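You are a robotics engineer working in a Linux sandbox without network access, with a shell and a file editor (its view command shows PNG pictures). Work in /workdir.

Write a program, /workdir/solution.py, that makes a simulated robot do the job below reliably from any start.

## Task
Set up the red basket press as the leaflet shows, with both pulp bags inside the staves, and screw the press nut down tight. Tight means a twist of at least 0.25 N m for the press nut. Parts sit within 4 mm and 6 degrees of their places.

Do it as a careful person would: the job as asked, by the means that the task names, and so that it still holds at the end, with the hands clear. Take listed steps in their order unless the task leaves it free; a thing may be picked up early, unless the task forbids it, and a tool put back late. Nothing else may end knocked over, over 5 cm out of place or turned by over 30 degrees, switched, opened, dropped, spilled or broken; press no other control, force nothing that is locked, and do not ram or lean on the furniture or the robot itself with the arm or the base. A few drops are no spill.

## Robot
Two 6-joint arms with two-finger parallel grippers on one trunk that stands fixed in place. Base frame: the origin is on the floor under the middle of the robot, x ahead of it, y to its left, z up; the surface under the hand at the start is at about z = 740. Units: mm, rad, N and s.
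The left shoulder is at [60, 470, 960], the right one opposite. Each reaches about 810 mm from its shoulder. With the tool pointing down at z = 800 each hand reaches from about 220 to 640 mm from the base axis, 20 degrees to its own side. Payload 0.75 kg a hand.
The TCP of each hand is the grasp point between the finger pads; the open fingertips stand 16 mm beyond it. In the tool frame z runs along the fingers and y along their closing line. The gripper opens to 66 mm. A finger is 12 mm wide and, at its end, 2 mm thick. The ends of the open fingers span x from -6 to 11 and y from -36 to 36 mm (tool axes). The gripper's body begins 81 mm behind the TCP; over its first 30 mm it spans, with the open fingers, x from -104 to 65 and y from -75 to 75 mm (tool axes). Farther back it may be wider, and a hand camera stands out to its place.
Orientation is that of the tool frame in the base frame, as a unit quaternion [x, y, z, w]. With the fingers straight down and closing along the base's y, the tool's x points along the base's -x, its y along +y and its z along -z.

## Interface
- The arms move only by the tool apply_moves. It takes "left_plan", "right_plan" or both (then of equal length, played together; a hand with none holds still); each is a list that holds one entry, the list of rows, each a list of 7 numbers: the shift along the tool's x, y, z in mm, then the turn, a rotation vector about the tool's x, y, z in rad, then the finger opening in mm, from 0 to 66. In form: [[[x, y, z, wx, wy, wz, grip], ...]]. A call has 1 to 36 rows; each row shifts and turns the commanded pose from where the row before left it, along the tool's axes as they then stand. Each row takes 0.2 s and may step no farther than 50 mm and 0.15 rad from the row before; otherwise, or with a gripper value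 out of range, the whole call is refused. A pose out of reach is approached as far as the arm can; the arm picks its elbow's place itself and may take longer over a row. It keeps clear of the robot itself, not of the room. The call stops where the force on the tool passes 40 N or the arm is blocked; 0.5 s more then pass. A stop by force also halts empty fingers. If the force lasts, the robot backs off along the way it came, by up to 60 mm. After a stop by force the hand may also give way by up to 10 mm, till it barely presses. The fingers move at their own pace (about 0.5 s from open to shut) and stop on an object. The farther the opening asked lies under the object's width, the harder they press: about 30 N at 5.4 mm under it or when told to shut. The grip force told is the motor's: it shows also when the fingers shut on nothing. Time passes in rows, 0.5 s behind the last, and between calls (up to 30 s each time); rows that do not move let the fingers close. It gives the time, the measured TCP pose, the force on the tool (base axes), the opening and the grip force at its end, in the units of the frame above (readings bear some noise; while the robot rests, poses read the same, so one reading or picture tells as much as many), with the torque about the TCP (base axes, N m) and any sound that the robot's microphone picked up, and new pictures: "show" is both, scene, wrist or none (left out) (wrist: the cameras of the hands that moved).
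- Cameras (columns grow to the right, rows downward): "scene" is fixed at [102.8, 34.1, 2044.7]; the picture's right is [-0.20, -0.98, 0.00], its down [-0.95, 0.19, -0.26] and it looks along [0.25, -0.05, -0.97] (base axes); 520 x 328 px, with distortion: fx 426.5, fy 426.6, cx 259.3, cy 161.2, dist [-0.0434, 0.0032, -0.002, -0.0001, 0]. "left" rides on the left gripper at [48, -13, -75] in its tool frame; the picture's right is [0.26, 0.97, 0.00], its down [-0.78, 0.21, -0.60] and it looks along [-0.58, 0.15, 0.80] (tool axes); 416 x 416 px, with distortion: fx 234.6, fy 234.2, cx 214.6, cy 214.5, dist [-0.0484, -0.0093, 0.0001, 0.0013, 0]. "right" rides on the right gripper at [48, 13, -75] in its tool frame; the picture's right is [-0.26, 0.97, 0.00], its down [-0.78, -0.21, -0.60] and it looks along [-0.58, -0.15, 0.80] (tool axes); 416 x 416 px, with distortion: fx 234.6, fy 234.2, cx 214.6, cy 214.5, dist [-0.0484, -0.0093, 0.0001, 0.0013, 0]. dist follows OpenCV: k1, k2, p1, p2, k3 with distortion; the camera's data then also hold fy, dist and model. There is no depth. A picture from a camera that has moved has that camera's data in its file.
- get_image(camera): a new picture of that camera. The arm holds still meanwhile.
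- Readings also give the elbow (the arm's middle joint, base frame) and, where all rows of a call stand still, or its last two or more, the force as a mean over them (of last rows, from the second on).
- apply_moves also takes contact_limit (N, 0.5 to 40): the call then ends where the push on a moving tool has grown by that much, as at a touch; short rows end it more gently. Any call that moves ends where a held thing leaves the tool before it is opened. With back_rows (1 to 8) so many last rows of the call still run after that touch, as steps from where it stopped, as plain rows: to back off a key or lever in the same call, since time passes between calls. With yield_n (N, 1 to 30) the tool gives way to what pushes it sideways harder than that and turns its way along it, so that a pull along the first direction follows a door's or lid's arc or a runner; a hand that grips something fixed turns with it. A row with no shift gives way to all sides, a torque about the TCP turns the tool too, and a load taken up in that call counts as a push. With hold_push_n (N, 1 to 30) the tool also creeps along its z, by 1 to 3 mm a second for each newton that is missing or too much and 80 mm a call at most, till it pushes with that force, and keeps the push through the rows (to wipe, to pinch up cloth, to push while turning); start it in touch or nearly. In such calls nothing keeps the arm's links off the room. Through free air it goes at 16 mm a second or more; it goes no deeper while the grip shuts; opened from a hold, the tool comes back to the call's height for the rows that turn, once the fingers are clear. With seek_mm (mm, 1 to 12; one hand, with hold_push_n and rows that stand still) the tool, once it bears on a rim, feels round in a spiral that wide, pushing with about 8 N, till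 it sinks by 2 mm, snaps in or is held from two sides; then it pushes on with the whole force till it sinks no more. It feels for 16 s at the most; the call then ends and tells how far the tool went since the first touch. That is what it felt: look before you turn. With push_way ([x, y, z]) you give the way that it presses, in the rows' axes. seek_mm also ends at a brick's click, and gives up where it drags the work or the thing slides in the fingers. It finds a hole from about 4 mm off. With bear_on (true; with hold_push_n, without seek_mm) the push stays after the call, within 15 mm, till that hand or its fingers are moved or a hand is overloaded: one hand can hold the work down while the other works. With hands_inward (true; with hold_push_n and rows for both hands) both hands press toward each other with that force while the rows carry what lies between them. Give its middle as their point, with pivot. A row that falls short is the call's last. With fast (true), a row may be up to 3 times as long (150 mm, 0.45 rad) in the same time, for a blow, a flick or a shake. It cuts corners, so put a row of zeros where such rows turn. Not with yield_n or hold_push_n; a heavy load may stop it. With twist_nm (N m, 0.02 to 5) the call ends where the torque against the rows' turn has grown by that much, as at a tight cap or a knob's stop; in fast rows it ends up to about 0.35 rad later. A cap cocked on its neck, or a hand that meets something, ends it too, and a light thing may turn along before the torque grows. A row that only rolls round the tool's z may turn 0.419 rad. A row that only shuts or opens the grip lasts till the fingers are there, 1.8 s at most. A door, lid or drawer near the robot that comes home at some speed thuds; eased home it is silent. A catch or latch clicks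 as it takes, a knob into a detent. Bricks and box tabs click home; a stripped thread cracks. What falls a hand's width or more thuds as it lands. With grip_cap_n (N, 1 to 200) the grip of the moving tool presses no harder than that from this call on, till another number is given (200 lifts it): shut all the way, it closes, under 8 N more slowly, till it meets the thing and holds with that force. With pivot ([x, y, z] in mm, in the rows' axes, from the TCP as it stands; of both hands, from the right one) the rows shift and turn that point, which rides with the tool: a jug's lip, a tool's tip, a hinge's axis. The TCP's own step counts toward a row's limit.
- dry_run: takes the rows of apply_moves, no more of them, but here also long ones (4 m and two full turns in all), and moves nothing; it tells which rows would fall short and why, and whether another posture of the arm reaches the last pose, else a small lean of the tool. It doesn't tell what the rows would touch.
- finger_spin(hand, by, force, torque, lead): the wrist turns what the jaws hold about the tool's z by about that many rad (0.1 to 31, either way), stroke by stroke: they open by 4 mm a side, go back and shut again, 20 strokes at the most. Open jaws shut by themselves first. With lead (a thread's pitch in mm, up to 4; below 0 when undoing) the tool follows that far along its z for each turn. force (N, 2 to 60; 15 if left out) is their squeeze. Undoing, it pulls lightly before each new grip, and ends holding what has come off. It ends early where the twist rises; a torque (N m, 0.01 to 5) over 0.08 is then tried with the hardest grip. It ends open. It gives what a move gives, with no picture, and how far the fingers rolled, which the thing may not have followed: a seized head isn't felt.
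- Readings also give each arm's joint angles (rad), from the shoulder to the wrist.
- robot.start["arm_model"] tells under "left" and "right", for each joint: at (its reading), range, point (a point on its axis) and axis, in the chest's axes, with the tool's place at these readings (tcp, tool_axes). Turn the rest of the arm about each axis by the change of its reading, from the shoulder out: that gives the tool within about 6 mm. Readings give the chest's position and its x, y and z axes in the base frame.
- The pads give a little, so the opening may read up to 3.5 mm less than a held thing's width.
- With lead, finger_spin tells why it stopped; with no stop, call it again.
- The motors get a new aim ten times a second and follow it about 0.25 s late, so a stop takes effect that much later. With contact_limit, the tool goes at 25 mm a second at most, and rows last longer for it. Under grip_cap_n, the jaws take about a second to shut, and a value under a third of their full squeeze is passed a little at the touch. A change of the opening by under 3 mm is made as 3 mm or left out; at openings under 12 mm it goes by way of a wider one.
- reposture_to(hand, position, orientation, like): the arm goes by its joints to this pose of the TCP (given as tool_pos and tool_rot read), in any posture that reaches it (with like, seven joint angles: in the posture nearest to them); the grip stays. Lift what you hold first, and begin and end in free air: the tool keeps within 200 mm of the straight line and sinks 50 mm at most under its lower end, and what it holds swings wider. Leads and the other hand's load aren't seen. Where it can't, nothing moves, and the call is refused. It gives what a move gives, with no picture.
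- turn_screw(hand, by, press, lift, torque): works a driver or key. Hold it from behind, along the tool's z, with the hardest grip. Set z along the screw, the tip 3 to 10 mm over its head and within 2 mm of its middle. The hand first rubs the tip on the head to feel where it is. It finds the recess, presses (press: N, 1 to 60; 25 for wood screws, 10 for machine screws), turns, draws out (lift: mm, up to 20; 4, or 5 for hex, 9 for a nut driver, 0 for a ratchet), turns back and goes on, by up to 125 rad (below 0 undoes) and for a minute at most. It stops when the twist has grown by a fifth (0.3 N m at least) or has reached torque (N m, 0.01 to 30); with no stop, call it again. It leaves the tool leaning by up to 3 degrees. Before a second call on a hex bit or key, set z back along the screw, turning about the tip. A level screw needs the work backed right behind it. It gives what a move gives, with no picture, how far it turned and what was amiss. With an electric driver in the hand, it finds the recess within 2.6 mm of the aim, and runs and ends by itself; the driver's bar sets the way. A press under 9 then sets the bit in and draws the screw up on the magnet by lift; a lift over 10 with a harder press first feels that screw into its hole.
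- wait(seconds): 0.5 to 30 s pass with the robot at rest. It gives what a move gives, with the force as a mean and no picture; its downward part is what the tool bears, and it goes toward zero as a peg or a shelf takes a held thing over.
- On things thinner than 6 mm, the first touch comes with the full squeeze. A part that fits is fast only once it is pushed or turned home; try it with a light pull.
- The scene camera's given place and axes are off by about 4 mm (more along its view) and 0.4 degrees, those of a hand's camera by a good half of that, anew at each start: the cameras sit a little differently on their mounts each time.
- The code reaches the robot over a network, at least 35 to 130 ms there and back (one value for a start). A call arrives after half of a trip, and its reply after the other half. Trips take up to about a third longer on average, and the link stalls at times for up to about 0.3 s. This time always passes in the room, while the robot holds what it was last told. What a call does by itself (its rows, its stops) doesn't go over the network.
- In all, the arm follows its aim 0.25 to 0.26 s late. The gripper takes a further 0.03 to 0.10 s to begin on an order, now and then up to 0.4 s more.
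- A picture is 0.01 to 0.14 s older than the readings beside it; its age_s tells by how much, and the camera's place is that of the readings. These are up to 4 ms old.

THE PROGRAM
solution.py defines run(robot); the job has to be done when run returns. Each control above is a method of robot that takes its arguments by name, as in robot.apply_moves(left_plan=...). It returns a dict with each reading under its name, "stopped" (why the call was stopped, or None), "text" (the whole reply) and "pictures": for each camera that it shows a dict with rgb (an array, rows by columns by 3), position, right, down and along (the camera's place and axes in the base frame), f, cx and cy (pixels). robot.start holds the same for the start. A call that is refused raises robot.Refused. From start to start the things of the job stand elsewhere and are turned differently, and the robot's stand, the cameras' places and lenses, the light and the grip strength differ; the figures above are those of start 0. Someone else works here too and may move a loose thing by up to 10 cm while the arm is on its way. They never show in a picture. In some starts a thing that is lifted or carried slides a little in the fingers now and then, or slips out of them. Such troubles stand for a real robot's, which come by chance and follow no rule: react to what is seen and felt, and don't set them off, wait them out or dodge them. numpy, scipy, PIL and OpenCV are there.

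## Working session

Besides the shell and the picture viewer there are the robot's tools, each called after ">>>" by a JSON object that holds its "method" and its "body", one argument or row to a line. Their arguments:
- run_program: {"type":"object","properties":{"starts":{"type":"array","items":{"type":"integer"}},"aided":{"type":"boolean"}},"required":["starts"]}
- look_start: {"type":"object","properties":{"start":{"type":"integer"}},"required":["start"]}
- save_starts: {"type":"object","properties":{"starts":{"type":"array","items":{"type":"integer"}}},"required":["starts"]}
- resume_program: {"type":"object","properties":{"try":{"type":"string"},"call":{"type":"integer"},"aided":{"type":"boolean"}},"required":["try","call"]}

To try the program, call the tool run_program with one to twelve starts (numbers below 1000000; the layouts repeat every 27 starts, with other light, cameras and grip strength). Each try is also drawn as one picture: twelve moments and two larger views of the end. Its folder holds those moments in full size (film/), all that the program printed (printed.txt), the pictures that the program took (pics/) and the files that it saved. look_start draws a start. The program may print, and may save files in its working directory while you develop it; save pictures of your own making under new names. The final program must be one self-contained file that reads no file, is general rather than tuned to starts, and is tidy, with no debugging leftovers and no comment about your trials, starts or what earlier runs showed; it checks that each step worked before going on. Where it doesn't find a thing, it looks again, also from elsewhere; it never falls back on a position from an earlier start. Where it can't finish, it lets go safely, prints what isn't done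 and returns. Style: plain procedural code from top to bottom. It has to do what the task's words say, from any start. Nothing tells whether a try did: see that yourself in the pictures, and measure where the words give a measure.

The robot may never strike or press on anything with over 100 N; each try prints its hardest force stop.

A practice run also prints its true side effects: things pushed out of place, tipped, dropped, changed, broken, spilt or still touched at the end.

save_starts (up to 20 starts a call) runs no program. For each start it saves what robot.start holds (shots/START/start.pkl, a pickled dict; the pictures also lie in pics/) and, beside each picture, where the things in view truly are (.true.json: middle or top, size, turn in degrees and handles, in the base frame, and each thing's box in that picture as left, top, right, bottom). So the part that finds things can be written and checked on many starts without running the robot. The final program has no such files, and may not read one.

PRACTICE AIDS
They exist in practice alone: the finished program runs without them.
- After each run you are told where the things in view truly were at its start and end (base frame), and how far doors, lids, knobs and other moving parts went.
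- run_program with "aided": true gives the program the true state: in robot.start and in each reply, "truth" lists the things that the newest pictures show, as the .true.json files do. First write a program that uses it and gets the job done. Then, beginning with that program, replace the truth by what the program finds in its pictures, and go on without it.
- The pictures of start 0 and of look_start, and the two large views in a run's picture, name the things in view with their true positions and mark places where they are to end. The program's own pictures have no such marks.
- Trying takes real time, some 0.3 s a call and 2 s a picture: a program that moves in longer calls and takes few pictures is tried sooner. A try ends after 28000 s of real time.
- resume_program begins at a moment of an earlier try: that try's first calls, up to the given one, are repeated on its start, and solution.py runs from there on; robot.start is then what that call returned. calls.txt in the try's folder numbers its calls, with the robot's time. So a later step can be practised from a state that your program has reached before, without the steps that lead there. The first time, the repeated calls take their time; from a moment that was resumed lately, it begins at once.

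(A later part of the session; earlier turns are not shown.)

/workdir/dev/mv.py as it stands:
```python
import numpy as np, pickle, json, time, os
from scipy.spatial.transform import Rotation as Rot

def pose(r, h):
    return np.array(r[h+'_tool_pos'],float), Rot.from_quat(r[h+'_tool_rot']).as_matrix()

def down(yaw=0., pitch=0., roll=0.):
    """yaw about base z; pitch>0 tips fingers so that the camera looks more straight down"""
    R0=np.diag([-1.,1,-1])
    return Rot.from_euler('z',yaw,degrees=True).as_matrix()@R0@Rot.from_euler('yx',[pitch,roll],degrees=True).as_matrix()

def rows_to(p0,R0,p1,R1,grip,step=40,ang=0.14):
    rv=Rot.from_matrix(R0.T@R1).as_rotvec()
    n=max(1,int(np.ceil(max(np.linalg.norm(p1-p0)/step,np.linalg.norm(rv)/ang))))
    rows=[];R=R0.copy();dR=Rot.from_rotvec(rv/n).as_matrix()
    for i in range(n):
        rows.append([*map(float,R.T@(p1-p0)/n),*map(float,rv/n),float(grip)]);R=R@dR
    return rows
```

>>> {"method": "run_program", "body": {
  "starts": [0],
  "aided": true
}}

```text
start 0: the program ran to its end; ended at 18 s after 13 calls; force stops 0; side effects: none; picture: runs/004_start0/film.png
truly, at the start (base frame, mm): oak stave middle [411.0, 277.0, 803.0], turned -94.0 degrees; oak stave middle [407.0, 227.0, 803.0], turned -94.0 degrees; oak stave middle [404.0, 177.0, 803.0], turned -94.0 degrees; oak stave middle [477.0, 272.0, 803.0], turned -94.0 degrees; oak stave middle [473.0, 222.0, 803.0], turned -94.0 degrees; oak stave middle [470.0, 172.0, 803.0], turned -94.0 degrees; oak stave middle [543.0, 267.0, 803.0], turned -94.0 degrees; oak stave middle [539.0, 217.0, 803.0], turned -94.0 degrees; oak stave middle [535.0, 168.0, 803.0], turned -94.0 degrees; oak stave middle [608.0, 263.0, 803.0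], turned -94.0 degrees; oak stave middle [605.0, 213.0, 803.0], turned -94.0 degrees; oak stave middle [601.0, 163.0, 803.0], turned -94.0 degrees; pulp bag middle [466.0, 80.0, 775.0], turned -166.0 degrees; pulp bag middle [310.0, -55.0, 775.0], turned -52.0 degrees; iron hoop middle [559.0, -224.0, 751.0], turned 7.0 degrees; pressing plate middle [393.0, -203.0, 765.0], turned 99.0 degrees
truly, at the end (base frame, mm): oak stave middle [411.0, 277.0, 803.0], turned -94.0 degrees; oak stave middle [407.0, 227.0, 803.0], turned -94.0 degrees; oak stave middle [404.0, 177.0, 803.0], turned -94.0 degrees; oak stave middle [477.0, 272.0, 803.0], turned -94.0 degrees; oak stave middle [473.0, 222.0, 803.0], turned -94.0 degrees; oak stave middle [470.0, 172.0, 803.0], turned -94.0 degrees; oak stave middle [543.0, 267.0, 803.0], turned -94.0 degrees; oak stave middle [539.0, 217.0, 803.0], turned -94.0 degrees; oak stave middle [535.0, 168.0, 803.0], turned -94.0 degrees; oak stave middle [608.0, 263.0, 803.0], turned -94.0 degrees; oak stave middle [605.0, 213.0, 803.0], turned -94.0 degrees; oak stave middle [601.0, 163.0, 803.0], turned -94.0 degrees; pulp bag middle [466.0, 80.0, 775.0], turned -166.0 degrees; pulp bag middle [310.0, -55.0, 775.0], turned -52.0 degrees; iron hoop middle [559.0, -224.0, 751.0], turned 7.0 degrees; pressing plate middle [393.0, -203.0, 765.0], turned 99.0 degrees
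1
left_grasp_force: 0.0
left_joint angles: [-0.852, 0.033, 0.0, 1.484, -0.002, 1.653, -0.85]
left_elbow: [106.0, 522.2, 1258.0]
right_tool_pos: [517.2, -119.3, 1026.8]
right_tool_rot: [0.004, 0.978, 0.001, 0.207]
right_ft_force: [-3.0, -3.2, -1.6]
right_torque: [0.03, 0.01, 0.0]
right_finger_gap: 66.1
right_grasp_force: 0.1
right_joint angles: [0.75, 0.588, 0.0, 0.873, -0.284, 1.375, 0.77]
right_elbow: [218.0, -323.1, 1175.9]
right joints allow a turn about the tool's z of: [2.269, -3.665]
chest position: [0.0, 0.1, 959.9]
chest axes: [[1.0, 0.0, 0.0], [0.0, 1.0, 0.0], [0.0, 0.0, 1.0]]
{'stopped': None, 't': 2.0, 'left_tool_pos': [299.0, 744.0, 1074.5], 'left_tool_rot': [-0.002, 1.0, -0.01, -0.009], 'left_ft_force': [0.7, 0.3, 0.2], 'left_torque': [-0.01, -0.04, -0.01], 'left_finger_gap': 66.1, 'left_grasp_force': 0.0, 'left_joint angles': [-0.852, 0.033, 0.0, 1.484, -0.002, 1.653, -0.85], 'left_elbow': [106.0, 522.2, 1258.0], 'right_tool_pos': [517.2, -119.3, 1026.8], 'right_tool_rot': [0.004, 0.978, 0.001, 0.207], 'right_ft_force': [-3.0, -3.2, -1.6], 'right_torque': [0.03, 0.01, 0.0], 'right_finger_gap': 66.1, 'right_grasp_force': 0.1, 'right_joint angles': [0.75, 0.588, 0.0, 0.873, -0.284, 1.375, 0.77], 'right_elbow': [218.0, -323.1, 1175.9], "right joints allow a turn about the tool's z of": [2.269, -3.665], 'chest position': [0.0, 0.1, 959.9], 'chest axes': [[1.0, 0.0, 0.0], [0.0, 1.0, 0.0], [0.0, 0.0, 1.0]]}
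go [ 620.  -60. 1000.] err [-64.7 -35.8  15.5] [ 0.16  0.51 -0.2 ] None [-2.5, -2.1, -1.0]
go [ 620. -190. 1000.] err [-62.5 -36.4   5. ] [-0.01  1.23 -0.47] None [3.9, 1.9, 0.8]
go [ 620. -190.  920.] err [-63.  -35.4  20.6] [ 0.72  0.04 -0.07] None [0.5, 0.5, 0.6]
go [630. -80. 920.] err [-65.6 -34.8  16.5] [0.04 0.76 0.36] None [-5.1, -3.0, -0.8]
go [ 520. -120. 1030.] err [-64.1 -35.5   6.4] [-0.8   1.15  0.11] None [-0.4, 1.4, -1.4]
go [ 430.  -50. 1030.] err [-43.7 -56.2  21.2] [ 0.56 -5.42 -0.12] None [-3.5, -3.0, -0.8]
go [ 330.  -50. 1030.] err [-43.5 -52.5   4.9] [-0.11 -4.93  0.34] None [2.4, 2.6, 1.0]
go [330. -50. 900.] err [-34.2 -50.7  12.8] [ 0.92 -5.84  0.46] None [0.4, 1.4, -0.2]
go [ 330. -250.  900.] err [-33.5 -50.2   1.7] [ 0.46 -5.27 -0.11] None [2.2, 1.2, -0.7]
go [ 330. -320.  820.] err [-23.4 -48.1   8.9] [ 1.15 -5.96 -0.11] None [0.4, 0.7, 1.5]
go [ 480. -380.  850.] err [-31.9 -50.6  17.4] [ 1.15 -5.04 -0.11] None [-2.1, 0.2, 1.3]
go [ 300. -400. 1000.] err [-37.9 -51.8   1. ] [ 1.26 -5.73  0.  ] None [2.0, 0.0, 1.1]
```

```bash
cd /workdir; ls runs/004_start0 runs/004_start0/pics runs/004_start0/film; head -c 1200 runs/004_start0/printed.txt; cat runs/004_start0/calls.txt | cut -c1-200; cat > dev/mont.py <<'EOF'
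import sys,glob
from PIL import Image, ImageDraw
def mont(files,out,cols=4,size=None,rot=True):
    ims=[]
    for f in files:
        im=Image.open(f).convert('RGB')
        if rot and im.size[0]==im.size[1]: im=im.rotate(180)
        if size: im=im.resize((size,int(size*im.size[1]/im.size[0])),Image.LANCZOS)
        ImageDraw.Draw(im).text((3,3),f.split('/')[-1],fill=(255,255,0))
        ims.append(im)
    w=max(i.size[0] for i in ims);h=max(i.size[1] for i in ims)
    W=Image.new('RGB',(w*min(cols,len(ims)),h*((len(ims)+cols-1)//cols)))
    for i,im in enumerate(ims): W.paste(im,((i%cols)*w,(i//cols)*h))
    W.save(out)
if __name__=='__main__':
    mont(sys.argv[4:],sys.argv[1],int(sys.argv[2]),int(sys.argv[3]) or None)
EOF
python3 dev/mont.py tmp/m.png 4 0 $(ls runs/004_start0/pics/*right.png | tail -n 12)
```

```text
runs/004_start0:
calls.txt
film
film.png
log.pkl
pics
printed.txt
solution.py

runs/004_start0/film:
00_0s.png
01_0s.png
02_5s.png
03_5s.png
04_11s.png
05_11s.png
06_17s.png
07_17s.png
08_18s.png
09_18s.png
10_18s.png
11_18s.png

runs/004_start0/pics:
000_left.json
000_left.png
000_right.json
000_right.png
000_scene.json
000_scene.png
001_right.json
001_right.png
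002_right.json
002_right.png
003_right.json
003_right.png
004_right.json
004_right.png
006_right.json
006_right.png
007_right.json
007_right.png
008_right.json
008_right.png
009_right.json
009_right.png
011_right.json
011_right.png
012_right.json
012_right.png
013_right.json
013_right.png
014_right.json
014_right.png
016_right.json
016_right.png
016_scene.json
016_scene.png
/workdir/runs/004_start0 ['Refused', 'start']
dict_keys(['stopped', 'text', 't', 'left_tool_pos', 'left_tool_rot', 'left_ft_force', 'left_torque', 'left_finger_gap', 'left_grasp_force', 'left_joint angles', 'left_elbow', 'right_tool_pos', 'right_tool_rot', 'right_ft_force', 'right_torque', 'right_finger_gap', 'right_grasp_force', 'right_joint angles', 'right_elbow', 'chest position', 'chest axes', 'truth', 'pictures', 'arm_model'])
[{"name": "oak stave", "centre": [411.0, 277.0, 803.0], "size": [21.0, 10.0, 110.0], "yaw": -94.0, "tilt": 0, "foot_top_z": [748.0, 858.0]}, {"name": "oak stave", "centre": [407.0, 227.0, 803.0], "size": [21.0, 10.0, 110.0], "yaw": -94.0, "tilt": 0, "foot_top_z": [748.0, 858.0]}, {"name": "oak stave", "centre": [404.0, 177.0, 803.0], "size": [21.0, 10.0, 110.0], "yaw": -94.0, "tilt": 0, "foot_top_z": [748.0, 858.0]}, {"name": "oak stave", "centre": [477.0, 272.0, 803.0], "size": [21.0, 10.0, 110.0], "yaw": -94.0, "tilt": 0, "foot_top_z": [748.0, 858.0]}, {"name": "oak stave", "centre": [473.0, 222.0, 803.0], "size": [21.0, 10.0, 110.0], "yaw": -94.0, "tilt": 0, "foot_top_z": [748.0, 858.0]}, {"name": "oak stave", "centre": [470.0, 172.0, 803.0], "size": 1 2.0 s apply_moves
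2 3.0 s apply_moves
3 4.5 s apply_moves
4 5.5 s apply_moves
5 6.6 s apply_moves
6 8.2 s apply_moves
7 9.7 s apply_moves
8 11.1 s apply_moves
9 12.4 s apply_moves
10 14.0 s apply_moves
11 15.2 s apply_moves
12 16.7 s apply_moves
13 18.5 s apply_moves
```

View /workdir/tmp/m.png

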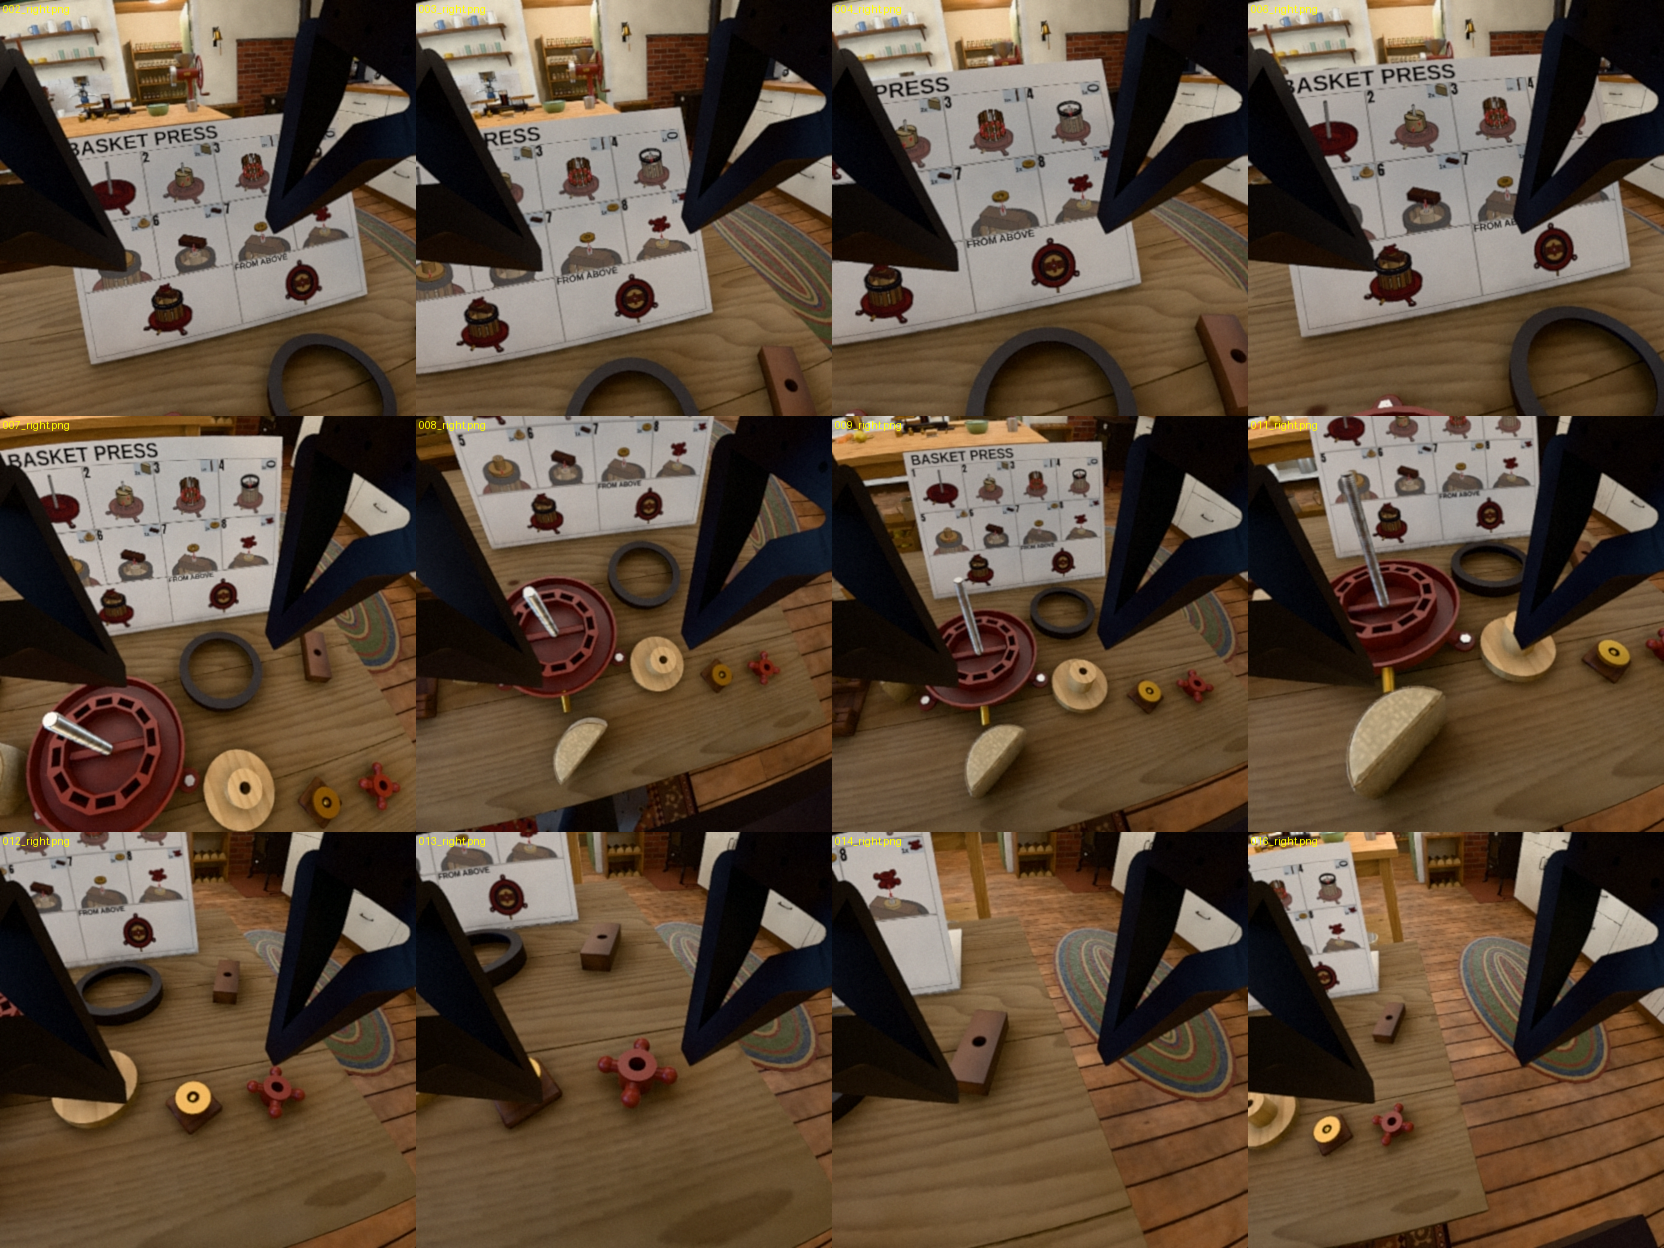

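View /workdir/runs/004_start0/film.png

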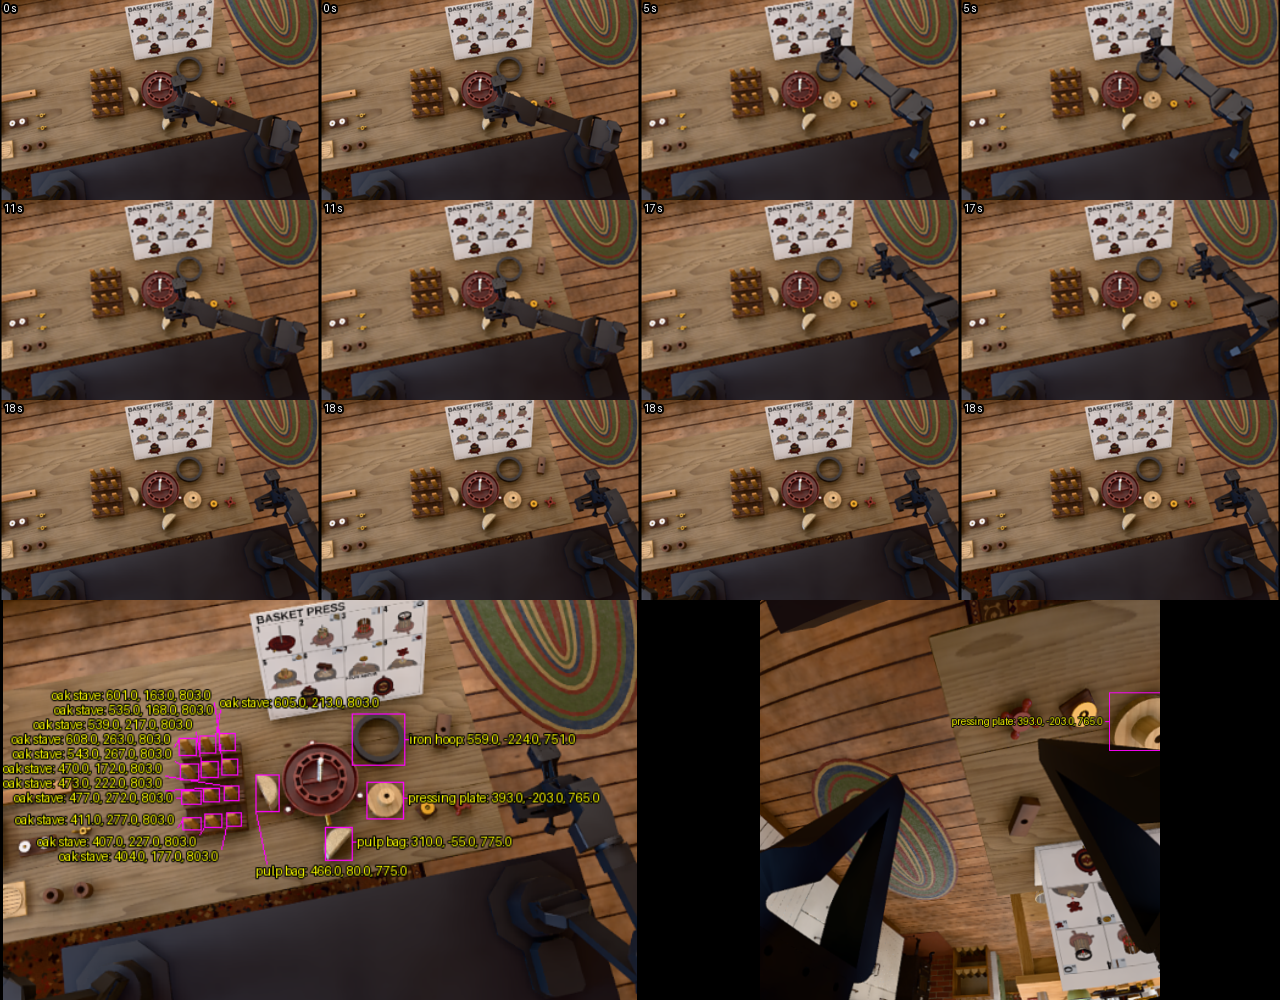

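```bash
cd /workdir; python3 -c "
from PIL import Image
a=Image.open('runs/004_start0/pics/004_right.png').rotate(180).crop((20,60,300,340)).resize((840,840),Image.BICUBIC)
b=Image.open('runs/004_start0/pics/006_right.png').rotate(180).crop((40,60,340,360)).resize((840,840),Image.BICUBIC)
W=Image.new('RGB',(1680,840));W.paste(b,(0,0));W.paste(a,(840,0));W.save('tmp/m.png')"
```

```text
(no output)
```

View /workdir/tmp/m.png

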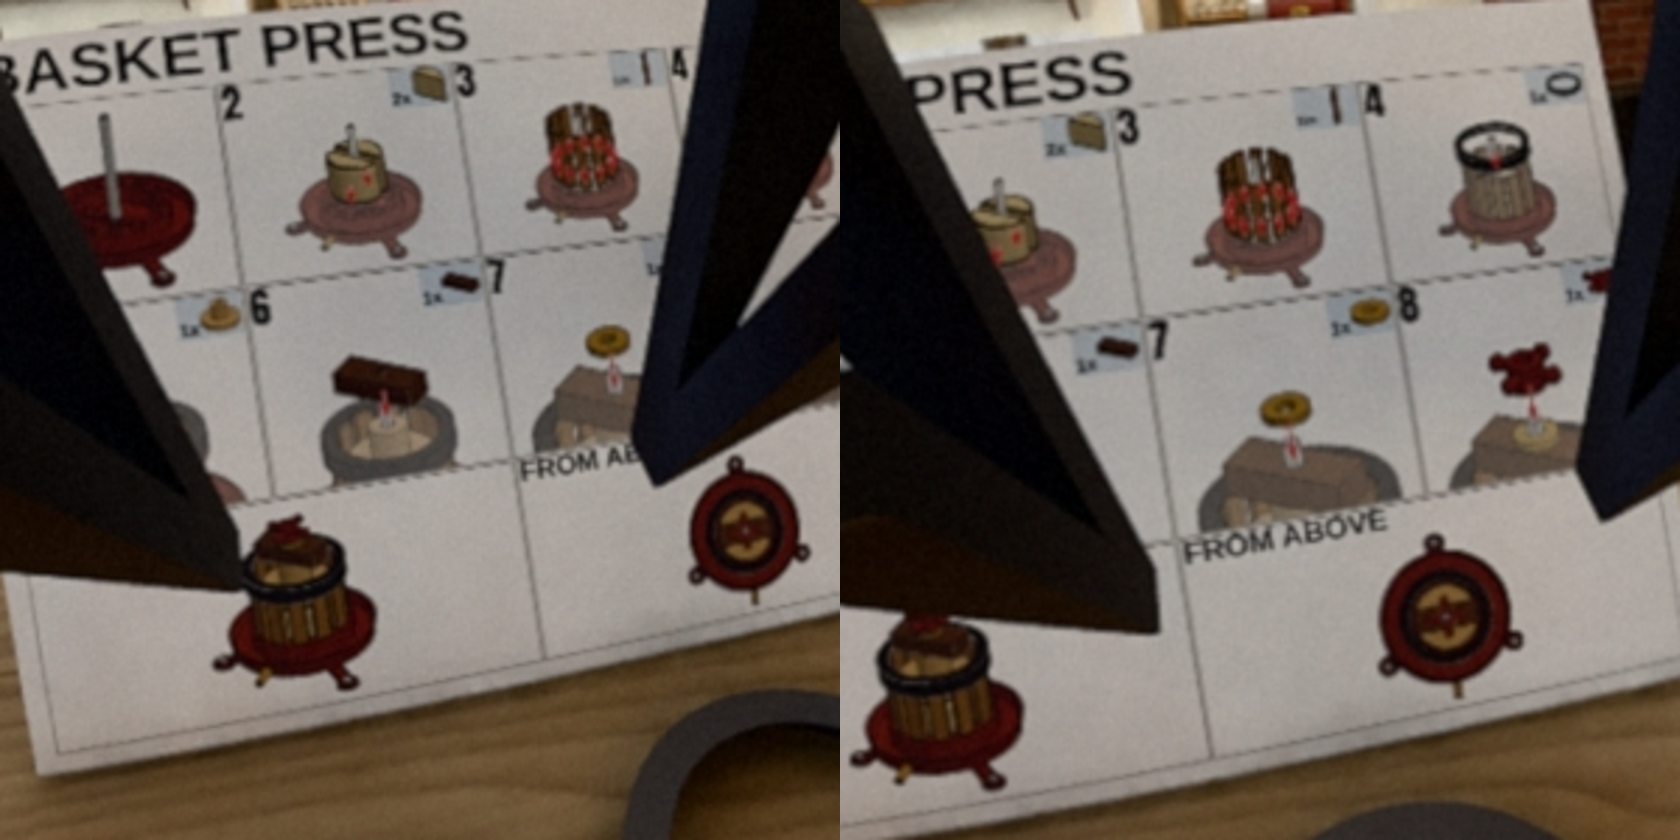

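```bash
cd /workdir; cat > dev/k0.py <<'EOF'
import pickle,numpy as np
from scipy.spatial.transform import Rotation as Rot
np.set_printoptions(precision=3,suppress=True,linewidth=150)
def zero(m):
    at=np.array(m['at']);P=np.array(m['point']);A=np.array(m['axis']);tcp=np.array(m['tcp']);T=np.array(m['tool_axes']).T
    P=P.copy();A=A.copy()
    for j in range(7):
        if j==2: continue
        a=A[j]/np.linalg.norm(A[j]);R=Rot.from_rotvec(-at[j]*a).as_matrix();c=P[j].copy()
        P[j+1:]=(P[j+1:]-c)@R.T+c;A[j+1:]=A[j+1:]@R.T;tcp=R@(tcp-c)+c;T=R@T
    return P,A,tcp,T
for i in (0,1):
    s=pickle.load(open(f'shots/{i}/start.pkl','rb'))
    for h in('left','right'):
        P,A,tcp,T=zero(s['arm_model'][h]);print(h);print(np.c_[P,A]);print(tcp,T.ravel())
for i in range(40):
    s=pickle.load(open(f'shots/{i}/start.pkl','rb'))
    print(i,s['chest position'],s['chest axes'][0],s['arm_model']['left']['point'][1],s['arm_model']['right']['point'][1],s['left_tool_pos'],s['right_tool_pos'],[round(s['pictures'][c]['f']) for c in('left','right')],s['pictures']['scene']['rgb'].shape[:2],s['pictures']['left']['rgb'].shape[:2]) if i%4==1 else 0
EOF
python3 dev/k0.py
```

```text
left
[[ 60.    470.    -48.      0.      0.     -1.   ]
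 [ 60.    470.      0.      0.      1.      0.   ]
 [ 60.    470.      0.      0.      0.      0.   ]
 [119.514 469.95  300.026   0.      1.     -0.   ]
 [119.565 470.012 500.033   0.     -0.     -1.   ]
 [119.49  470.043 600.042   0.      1.      0.   ]
 [119.432 470.    704.778   0.     -0.     -1.   ]]
[119.341 469.926 799.812] [ 1.     0.001 -0.001 -0.001  1.     0.     0.001 -0.     1.   ]
right
[[  60.    -470.     -48.1      0.       0.       1.   ]
 [  60.    -470.       0.      -0.       1.       0.   ]
 [  60.    -470.       0.       0.       0.       0.   ]
 [ 119.561 -470.008  299.948   -0.       1.       0.   ]
 [ 119.516 -470.014  499.98     0.       0.       1.   ]
 [ 119.543 -470.017  599.987   -0.       1.      -0.   ]
 [ 119.571 -470.035  704.713    0.       0.       1.   ]]
[ 119.585 -470.034  799.736] [ 1.    -0.001 -0.001  0.001  1.     0.     0.001  0.     1.   ]
left
[[ 60.    470.    -48.1     0.      0.     -1.   ]
 [ 60.    470.      0.      0.      1.      0.   ]
 [ 60.    470.      0.      0.      0.      0.   ]
 [119.565 469.944 300.021   0.      1.     -0.   ]
 [119.553 469.989 499.98    0.      0.     -1.   ]
 [119.55  470.055 599.985   0.      1.     -0.   ]
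 [119.588 470.001 704.802   0.     -0.     -1.   ]]
[119.438 469.97  799.716] [ 1.     0.001 -0.001 -0.001  1.     0.     0.001 -0.     1.   ]
right
[[  60.    -470.     -48.       0.       0.       1.   ]
 [  60.    -470.       0.      -0.       1.       0.   ]
 [  60.    -470.       0.       0.       0.       0.   ]
 [ 119.545 -470.005  299.998   -0.       1.       0.   ]
 [ 119.519 -470.013  499.963    0.      -0.       1.   ]
 [ 119.57  -470.035  600.001   -0.       1.       0.   ]
 [ 119.587 -470.001  704.724    0.      -0.       1.   ]]
[ 119.55  -469.965  799.744] [ 1.    -0.001 -0.001  0.001  1.    -0.     0.001  0.     1.   ]
1 [0.0, -0.1, 960.2] [1.0, 0.0, 0.0] [60.0, 470.0, 0.0] [60.0, -470.0, 0.0] [263.1, 121.4, 1084.6] [260.4, -126.2, 1112.8] [235, 235] (328, 520) (416, 416)
5 [0.0, -0.1, 960.1] [1.0, 0.0, 0.0] [60.0, 470.0, 0.0] [60.0, -470.0, 0.0] [260.8, 126.4, 1128.1] [271.2, -99.2, 1083.4] [235, 235] (328, 520) (416, 416)
9 [-0.0, 0.0, 960.2] [1.0, 0.0004, 0.0] [60.0, 470.0, 0.0] [60.0, -470.0, 0.0] [311.2, 280.1, 1126.8] [285.8, -37.8, 1082.5] [235, 235] (328, 520) (416, 416)
13 [-0.1, -0.0, 960.0] [1.0, 0.0, 0.0] [60.0, 470.0, 0.0] [60.0, -470.0, 0.0] [314.8, 162.0, 1083.6] [277.0, -82.2, 1083.2] [235, 235] (328, 520) (416, 416)
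17 [-0.0, -0.0, 960.0] [1.0, 0.0, 0.0] [60.0, 470.0, 0.0] [60.0, -470.0, 0.0] [289.1, 205.8, 1112.3] [276.6, -83.7, 1083.8] [235, 235] (328, 520) (416, 416)
21 [-0.0, 0.1, 960.0] [1.0, 0.0, 0.0] [60.0, 470.0, 0.0] [60.0, -470.0, 0.0] [296.1, 195.3, 1129.7] [287.8, -16.0, 1085.2] [235, 235] (328, 520) (416, 416)
25 [0.0, -0.2, 960.0] [1.0, 0.0004, 0.0] [60.0, 470.0, 0.0] [60.0, -470.0, 0.0] [285.4, 210.7, 1130.9] [280.9, -64.5, 1083.0] [235, 235] (328, 520) (416, 416)
29 [0.0, -0.1, 960.0] [1.0, 0.0004, 0.0] [60.0, 470.0, 0.0] [60.0, -470.0, 0.0] [338.7, 246.4, 1084.8] [285.4, -42.5, 1082.8] [235, 235] (328, 520) (416, 416)
33 [0.1, 0.1, 960.0] [1.0, 0.0004, 0.0] [60.0, 470.0, 0.0] [60.0, -470.0, 0.0] [304.1, 181.6, 1115.9] [277.9, -78.0, 1082.9] [235, 235] (328, 520) (416, 416)
37 [0.1, -0.1, 960.1] [1.0, 0.0, 0.0] [60.0, 470.0, 0.0] [60.0, -470.0, 0.0] [260.3, 127.2, 1112.2] [278.7, -73.7, 1115.9] [235, 235] (328, 520) (416, 416)
```

```bash
cd /workdir; cat > dev/kin.py <<'EOF'
import numpy as np, cv2
from scipy.spatial.transform import Rotation as Rot
SHOULDER={'left':np.array([60.,470,960]),'right':np.array([60.,-470,960])}
SIGN={'left':np.array([-1.,1,1,-1,1,-1]),'right':np.ones(6)}
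LO=np.array([-3.054,-1.815,0.035,-3.054,-1.8326,-3.054]);HI=np.array([3.054,1.2217,3.1067,3.054,2.199,3.054])
LINK=np.array([[0,0,0],[59.55,0,300],[0,0,200],[0,0,100],[0,0,104.75],[0,0,95.]])
def rz(a): c,s=np.cos(a),np.sin(a); return np.array([[c,-s,0],[s,c,0],[0,0,1.]])
def ry(a): c,s=np.cos(a),np.sin(a); return np.array([[c,0,s],[0,1.,0],[-s,0,c]])
def rx(a): c,s=np.cos(a),np.sin(a); return np.array([[1.,0,0],[0,c,-s],[0,s,c]])
def joints(r,h): return np.delete(np.array(r[h+'_joint angles']),2)*SIGN[h]
def fk(h,q,full=False):
    p=SHOULDER[h].copy();R=np.eye(3);P=[];A=[]
    for j in range(6):
        P.append(p.copy())
        if j in(0,3,5): A.append(R[:,2].copy());R=R@rz(q[j])
        else: A.append(R[:,1].copy());R=R@ry(q[j])
        p=p+R@LINK[j]
    return (p,R,np.array(P),np.array(A)) if full else (p,R)
def jac(h,q):
    p,R,P,A=fk(h,q,True)
    return np.r_[np.cross(A,p-P).T,A.T]
L1=np.hypot(59.55,300);A1=np.arctan2(59.55,300)
def ik(h,p,R,near=None):
    w=p-199.75*R[:,2]-SHOULDER[h]
    q0=np.arctan2(w[1],w[0]);r=np.hypot(w[0],w[1]);d=np.linalg.norm(w)
    c=(d*d-L1*L1-300**2)/(2*L1*300)
    if abs(c)>1: return None
    e=np.arccos(c);q2=e+A1
    q1=np.arctan2(r,w[2])-np.arctan2(300*np.sin(e),L1+300*np.cos(e))-A1
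    M=(rz(q0)@ry(q1+q2)).T@R
    q4=np.arccos(np.clip(M[2,2],-1,1));q3=np.arctan2(M[1,2],M[0,2]);q5=np.arctan2(M[2,1],-M[2,0])
    a=np.array([q0,q1,q2,q3,q4,q5])
    if near is not None:
        b=a.copy();b[4]*=-1;b[3]-=np.pi*np.sign(b[3]);b[5]-=np.pi*np.sign(b[5])
        if np.abs(b-near).sum()<np.abs(a-near).sum(): return b
    return a
def K_of(c): return np.array([[c['f'],0,c['cx']],[0,c.get('fy',c['f']),c['cy']],[0,0,1.]])
def camR(c):
    M=np.array([c['right'],c['down'],c['along']]).T
    u,_,v=np.linalg.svd(M);return u@v
def project(c,P,R=None,p=None):
    R=camR(c) if R is None else R;p=np.array(c['position']) if p is None else p
    X=(np.asarray(P,float)-p)@R
    x=X[...,0]/X[...,2];y=X[...,1]/X[...,2];k1,k2,p1,p2,k3=c['dist'];r2=x*x+y*y;g=1+r2*(k1+r2*(k2+r2*k3))
    return np.stack([c['f']*(x*g+2*p1*x*y+p2*(r2+2*x*x))+c['cx'],c['fy']*(y*g+p1*(r2+2*y*y)+2*p2*x*y)+c['cy']],-1)
def rays(c,uv,R=None):
    R=camR(c) if R is None else R
    n=cv2.undistortPoints(np.asarray(uv,float).reshape(-1,1,2),K_of(c),np.array(c['dist'],float)).reshape(-1,2)
    return np.c_[n,np.ones(len(n))]@R.T
def onplane(c,uv,z,R=None,p=None):
    p=np.array(c['position']) if p is None else p
    d=rays(c,uv,R);return p+d*((z-p[2])/d[:,2])[:,None]
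def ortho(c,z,x0,x1,y0,y1,s=1.,R=None,p=None):
    xs=np.arange(x1,x0,-s);ys=np.arange(y1,y0,-s)
    X,Y=np.meshgrid(xs,ys,indexing='ij')
    uv=project(c,np.stack([X,Y,np.full_like(X,z)],-1),R,p).astype(np.float32)
    return cv2.remap(c['rgb'],uv[...,0],uv[...,1],cv2.INTER_CUBIC)
EOF
cat > dev/k1.py <<'EOF'
import sys;sys.path.insert(0,'dev')
from kin import *
from mv import pose
import pickle
from PIL import Image
np.set_printoptions(precision=3,suppress=True,linewidth=150)
L=pickle.load(open('runs/004_start0/log.pkl','rb'))
for r in L[:3]:
  for h in('left','right'):
    q=joints(r,h);p,R=fk(h,q);p2,R2=pose(r,h);print(p-p2,np.degrees(Rot.from_matrix(R.T@R2).as_rotvec()),ik(h,p2,R2)-q)
ims=[]
for i in range(27):
    s=pickle.load(open(f'shots/{i}/start.pkl','rb'))
    im=ortho(s['pictures']['scene'],760,200,760,-560,480,3.2).copy()
    for h in('left','right'):
        cv2.circle(im,(int((480-SHOULDER[h][1])/3.2),int((760-60)/3.2)),int(575/3.2),(0,255,0),1)
    cv2.putText(im,str(i),(3,14),0,.5,(255,255,0))
    ims.append(im)
ims+=[ims[0]*0]*3
Image.fromarray(np.vstack([np.hstack(ims[k:k+5]) for k in range(0,30,5)])).save('tmp/m.png')
EOF
python3 dev/k1.py
```

```text
[-0.069 -0.313 -0.166] [-0.001 -0.129 -0.106] [ 0.001 -0.    -0.001 -0.002 -0.001 -0.001]
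[-0.236 -0.026 -0.038] [ 0.042 -0.053  0.026] [ 0.     0.001 -0.001 -0.001  0.     0.001]
[ 0.031 -0.313 -0.166] [-0.001 -0.129 -0.106] [ 0.002 -0.    -0.    -0.002 -0.001 -0.   ]
[-0.12   0.49  -0.397] [-0.01  -0.075  0.193] [-0.001 -0.013  0.025 -0.    -0.013  0.006]
[ 0.031 -0.313 -0.166] [-0.001 -0.129 -0.106] [ 0.002 -0.    -0.    -0.002 -0.001 -0.   ]
[-0.071  0.683 -0.203] [0.062 0.032 0.131] [-0.001 -0.    -0.    -0.     0.001  0.001]
```

View /workdir/tmp/m.png

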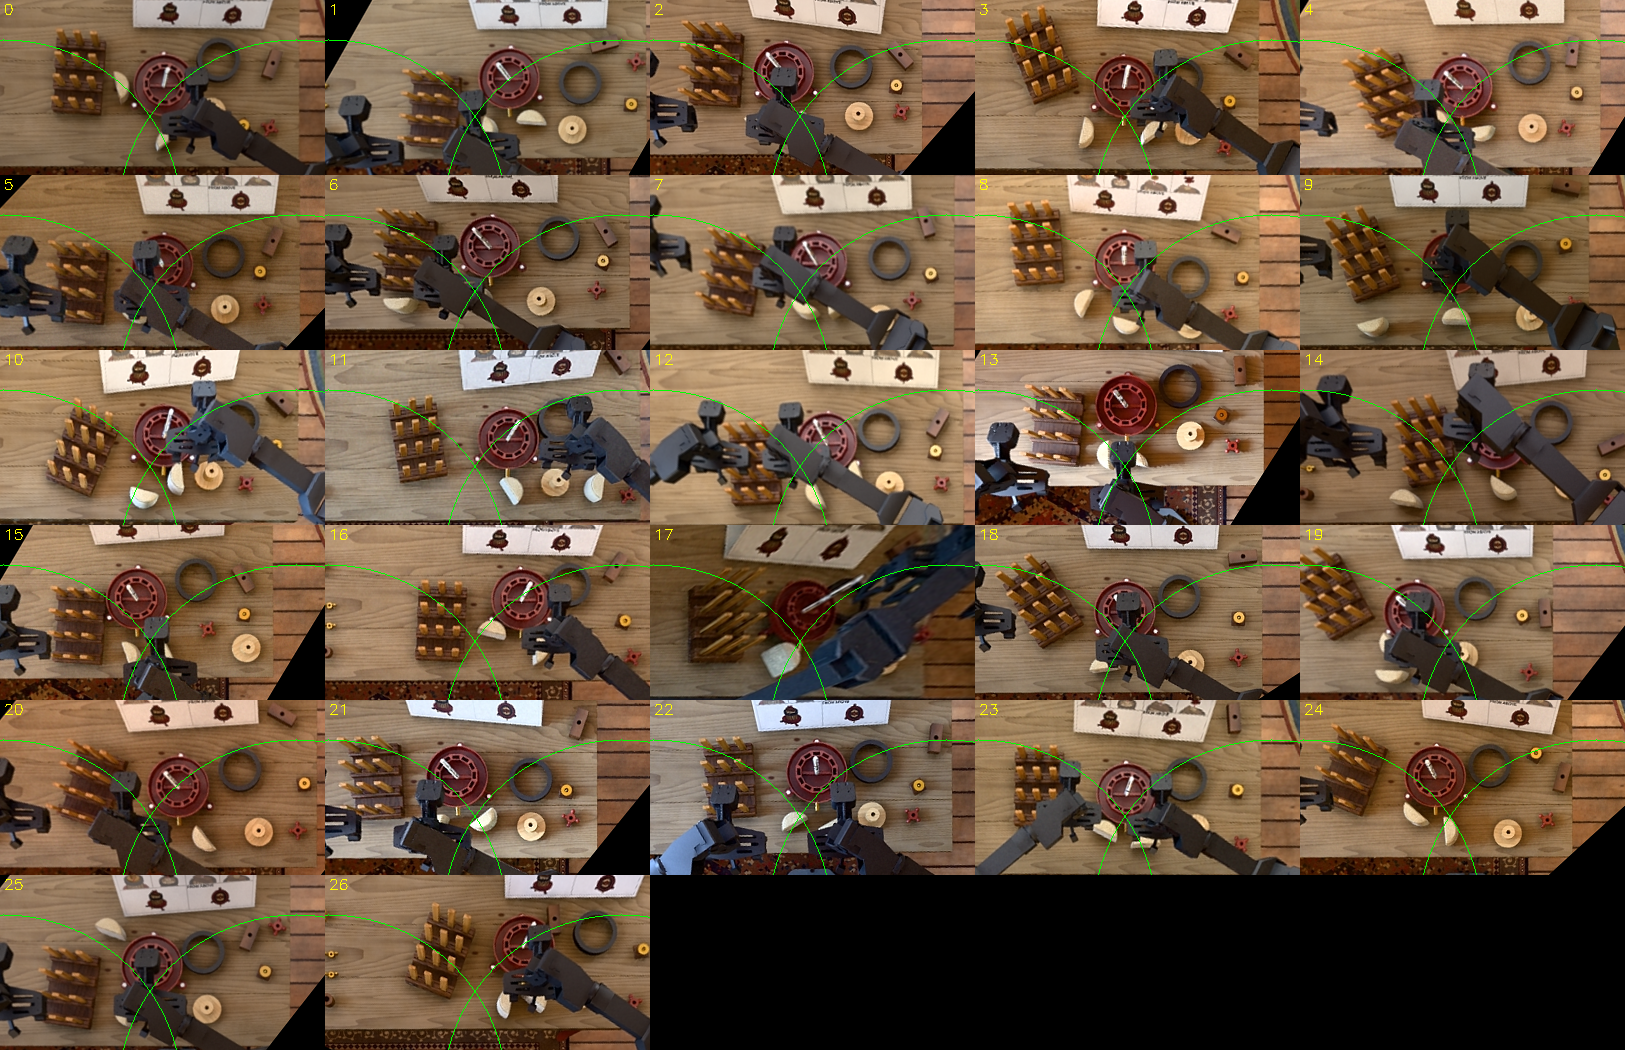

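```bash
cd /workdir; cat > dev/ex.py <<'EOF'
import pickle, json, time, os
np.set_printoptions(precision=2,suppress=True,linewidth=170)
def pose(r, h):
    return np.array(r[h+'_tool_pos'],float), Rot.from_quat(r[h+'_tool_rot']).as_matrix()
def tool(head,tilt,spin=0.):
    """fingers lean by tilt toward heading head; spin about the fingers"""
    return rz(np.radians(head))@ry(-np.radians(tilt))@np.diag([-1.,1,-1])@rz(np.radians(spin))
CAMP={'left':np.array([48.,-13,-75]),'right':np.array([48.,13,-75])}
CAMA={'left':np.array([-.58,.15,.80]),'right':np.array([-.58,-.15,.80])}
class X:
    def __init__(s,robot):
        s.robot=robot;s.r=robot.start;s.log=[]
        s.cur={h:pose(s.r,h) for h in('left','right')};s.q={h:joints(s.r,h) for h in s.cur};s.grip={h:66. for h in s.cur}
    def path(s,h,poses,grip=None,**k):
        if grip is not None: s.grip[h]=grip
        rows=[];p0,R0=s.cur[h]
        for p,R in poses:
            rows.append([*map(float,R0.T@(p-p0)),*map(float,Rot.from_matrix(R0.T@R).as_rotvec()),float(s.grip[h])]);p0,R0=p,R
            q=ik(h,p,R,s.q[h]);assert q is not None,(p,'out of reach');assert (q>LO).all() and (q<HI).all(),q
            s.q[h]=q
        show=k.pop('show',None)
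        while rows:
            kk=dict(k)
            if len(rows)<=36 and show: kk['show']=show
            s.r=s.robot.apply_moves(**{h+'_plan':[rows[:36]]},**kk);rows=rows[36:]
        s.cur[h]=(p0,R0);s.r['cmd']=(h,p0,R0,s.q[h].copy());s.log.append(s.r)
        return s.r
    def go(s,h,p,R,grip=None,step=40,hold=0,**k):
        p=np.array(p,float);p0,R0=s.cur[h];rv=Rot.from_matrix(R0.T@R).as_rotvec()
        n=max(1,int(np.ceil(max(np.linalg.norm(p-p0)/step,np.linalg.norm(rv)/.14))))
        return s.path(h,[(p0+(p-p0)*t,R0@Rot.from_rotvec(rv*t).as_matrix()) for t in list(np.arange(1,n+1)/n)+[1]*hold],grip,**k)
    def goq(s,h,q,grip=None,hold=0,**k):
        q0=s.q[h];n=1
        while True:
            P=[fk(h,q0+(q-q0)*i/n) for i in range(n+1)]
            if all(np.linalg.norm(a[0]-b[0])<45 and Rot.from_matrix(a[1].T@b[1]).magnitude()<.14 for a,b in zip(P,P[1:])): break
            n+=1
        return s.path(h,P[1:]+P[-1:]*hold,grip,**k)
    def look(s,h,target,dist,head,tilt,spin=0,**k):
        R=tool(head,tilt,spin);p=np.array(target)-R@(CAMA[h]*dist+CAMP[h])
        q=ik(h,p,R,s.q[h])
        if q is None or (q<LO).any() or (q>HI).any(): print('unreachable',h,target,p,q);return
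        print('look',h,p)
        return s.goq(h,q,show=k.pop('show','wrist'),hold=1,**k)
    def rep(s,tag=''):
        h,p,R,q=s.r['cmd'];pp,RR=pose(s.r,h)
        print(tag,'dp',pp-p,'dq',(joints(s.r,h)-q)*1000,'F',np.array(s.r[h+'_ft_force']),s.r['stopped'] or '')
    def save(s): pickle.dump([s.robot.start]+s.log,open('log.pkl','wb'))
EOF
cat > dev/e2.py <<'EOF'
def run(robot):
    x=X(robot)
    d=robot.dry_run(right_plan=[[[0,0,0,0,0,0,66]]]);print(d['text'],d.keys())
    d=robot.dry_run(right_plan=[[[-500,0,0,0,0,0,66]]]);print(d['text'])
    h='right'
    q0=ik(h,np.array([480,-250,950.]),tool(30,40))
    x.goq(h,q0,hold=2);x.rep('home')
    for j in range(6):
        print('joint',j)
        for d in [20,25,30,35,40,35,30,25,20,15,10,5,0,-10,-20,-40,0]:
            q=q0.copy();q[j]+=d/1000*(1 if j<3 else 2)
            x.goq(h,q);x.rep(f'{d:4d} {(joints(x.r,h)[j]-q0[j])*1000:6.1f}')
    x.save()
EOF
cat dev/kin.py dev/ex.py dev/e2.py > solution.py
```

```text
(no output)
```

>>> {"method": "run_program", "body": {
  "starts": [0]
}}

```text
start 0: the program ran to its end; ended at 81 s after 105 calls; force stops 0; side effects: none; picture: runs/005_start0/film.png
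truly, at the start (base frame, mm): oak stave middle [411.0, 277.0, 803.0], turned -94.0 degrees; oak stave middle [407.0, 227.0, 803.0], turned -94.0 degrees; oak stave middle [404.0, 177.0, 803.0], turned -94.0 degrees; oak stave middle [477.0, 272.0, 803.0], turned -94.0 degrees; oak stave middle [473.0, 222.0, 803.0], turned -94.0 degrees; oak stave middle [470.0, 172.0, 803.0], turned -94.0 degrees; oak stave middle [543.0, 267.0, 803.0], turned -94.0 degrees; oak stave middle [539.0, 217.0, 803.0], turned -94.0 degrees; oak stave middle [535.0, 168.0, 803.0], turned -94.0 degrees; oak stave middle [608.0, 263.0, 803.0], turned -94.0 degrees; oak stave middle [605.0, 213.0, 803.0], turned -94.0 degrees; oak stave middle [601.0, 163.0, 803.0], turned -94.0 degrees; pulp bag middle [466.0, 80.0, 775.0], turned -166.0 degrees; pulp bag middle [310.0, -55.0, 775.0], turned -52.0 degrees; iron hoop middle [559.0, -224.0, 751.0], turned 7.0 degrees; pressing plate middle [393.0, -203.0, 765.0], turned 99.0 degrees
truly, at the end (base frame, mm): oak stave middle [411.0, 277.0, 803.0], turned -94.0 degrees; oak stave middle [407.0, 227.0, 803.0], turned -94.0 degrees; oak stave middle [404.0, 177.0, 803.0], turned -94.0 degrees; oak stave middle [477.0, 272.0, 803.0], turned -94.0 degrees; oak stave middle [473.0, 222.0, 803.0], turned -94.0 degrees; oak stave middle [470.0, 172.0, 803.0], turned -94.0 degrees; oak stave middle [543.0, 267.0, 803.0], turned -94.0 degrees; oak stave middle [539.0, 217.0, 803.0], turned -94.0 degrees; oak stave middle [535.0, 168.0, 803.0], turned -94.0 degrees; oak stave middle [608.0, 263.0, 803.0], turned -94.0 degrees; oak stave middle [605.0, 213.0, 803.0], turned -94.0 degrees; oak stave middle [601.0, 163.0, 803.0], turned -94.0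 degrees; pulp bag middle [466.0, 80.0, 775.0], turned -166.0 degrees; pulp bag middle [310.0, -55.0, 775.0], turned -52.0 degrees; iron hoop middle [559.0, -224.0, 751.0], turned 7.0 degrees; pressing plate middle [393.0, -203.0, 765.0], turned 99.0 degrees
F [0.2 1.2 0.4] 
  15   42.9 dp [-2.39 -0.14 -2.16] dq [ -4.27   0.87   1.17  35.28  12.91 -28.48] F [-0.1 -0.5  0.5] 
  10   29.9 dp [-2.47  0.84 -1.89] dq [ -4.27   0.87   1.17  48.28   9.91 -39.48] F [-1.4 -0.4  0.1] 
   5   16.9 dp [-1.54  0.51 -1.54] dq [ -4.27   0.87   1.17  42.28   6.91 -40.48] F [-1.  -0.6  0.4] 
   0    7.9 dp [-1.3 -0.7 -1.8] dq [ -4.27   0.87   1.17  23.28   7.91 -19.48] F [-1.1 -1.1  0.2] 
 -10  -13.1 dp [-1.18 -0.51 -1.77] dq [ -4.27   0.87   1.17  32.28   6.91 -28.48] F [ 0.1 -0.9  0.9] 
 -20  -39.1 dp [-1.02  1.31 -0.7 ] dq [ -4.27   0.87   1.17  58.28   0.91 -49.48] F [ 1.2 -0.1  1.5] 
 -40  -74.1 dp [-0.96 -0.88 -1.75] dq [ -4.27   0.87   1.17  27.28   5.91 -19.48] F [0.6 0.2 0.1] 
   0  -11.1 dp [0.8 0.7 0.4] dq [ -3.27   0.87   3.17  32.28 -11.09 -23.48] F [ 1.3 -0.2  0.7] 
joint 5
  20   -4.5 dp [-0.6  1.4 -0.7] dq [ -3.27   0.87   3.17  51.28  -4.09 -44.48] F [ 0.7  1.1 -0.2] 
  25    8.5 dp [-1.7  0.6 -1.9] dq [ -3.27   0.87   3.17  44.28   3.91 -41.48] F [0.2 0.1 0.8] 
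  30   15.5 dp [-1.2  1.  -1.4] dq [ -3.27   0.87   3.17  49.28  -1.09 -44.48] F [-0.2  0.1  0.8] 
  35   16.5 dp [-1.1  1.2 -1.2] dq [ -4.27   0.87   3.17  51.28  -1.09 -53.48] F [0.  0.9 0. ] 
  40   37.5 dp [-1.2  0.5 -1.7] dq [ -4.27   0.87   3.17  44.28   2.91 -42.48] F [0.2 0.3 0. ] 
  35   37.5 dp [-1.5 -0.  -2.2] dq [ -4.27   0.87   3.17  37.28   3.91 -32.48] F [ 0.4 -0.9  0.8] 
  30   15.5 dp [-1.7  1.4 -1.5] dq [ -4.27   0.87   3.17  55.28   0.91 -44.48] F [-0.2  0.8  0.7] 
  25   23.5 dp [-0.8  0.1 -1.8] dq [ -4.27   0.87   3.17  34.28  -1.09 -26.48] F [-0.2 -1.1  0.2] 
  20   -4.5 dp [-1.8  1.3 -1.8] dq [ -4.27   0.87   3.17  53.28   2.91 -44.48] F [-0.7  0.2  0.8] 
  15   -4.5 dp [-1.9  0.2 -2.1] dq [ -4.27   2.87   3.17  41.28   3.91 -34.48] F [-1.4  0.1  0. ] 
  10   -9.5 dp [-1.8  0.4 -2. ] dq [ -4.27   2.87   3.17  42.28   3.91 -29.48] F [-1.  -0.5  0.1] 
   5  -14.5 dp [-1.7  0.4 -1.9] dq [ -4.27   2.87   3.17  41.28   2.91 -24.48] F [-0.7 -0.1  0.2] 
   0  -23.5 dp [-1.   0.5 -1.7] dq [ -4.27   2.87   3.17  41.28   0.91 -23.48] F [0.8 0.1 1.3] 
 -10  -45.5 dp [-1.4  0.4 -2.1] dq [ -4.27   2.87   3.17  41.28   3.91 -25.48] F [-1.3 -0.3 -0.5] 
 -20  -82.5 dp [-1.9  1.  -1.9] dq [ -4.27   2.87   3.17  53.28   3.91 -42.48] F [-1.9 -0.7 -0.1] 
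 -40 -121.5 dp [-1.7  0.8 -1.8] dq [ -4.27   2.87   3.17  49.28   3.91 -41.48] F [-1.2  0.  -0.7] 
   0  -28.5 dp [-0.6  0.1 -1.4] dq [ -4.27   2.87   1.17  32.28   0.91 -28.48] F [-0.2 -1.1  0.2]
```

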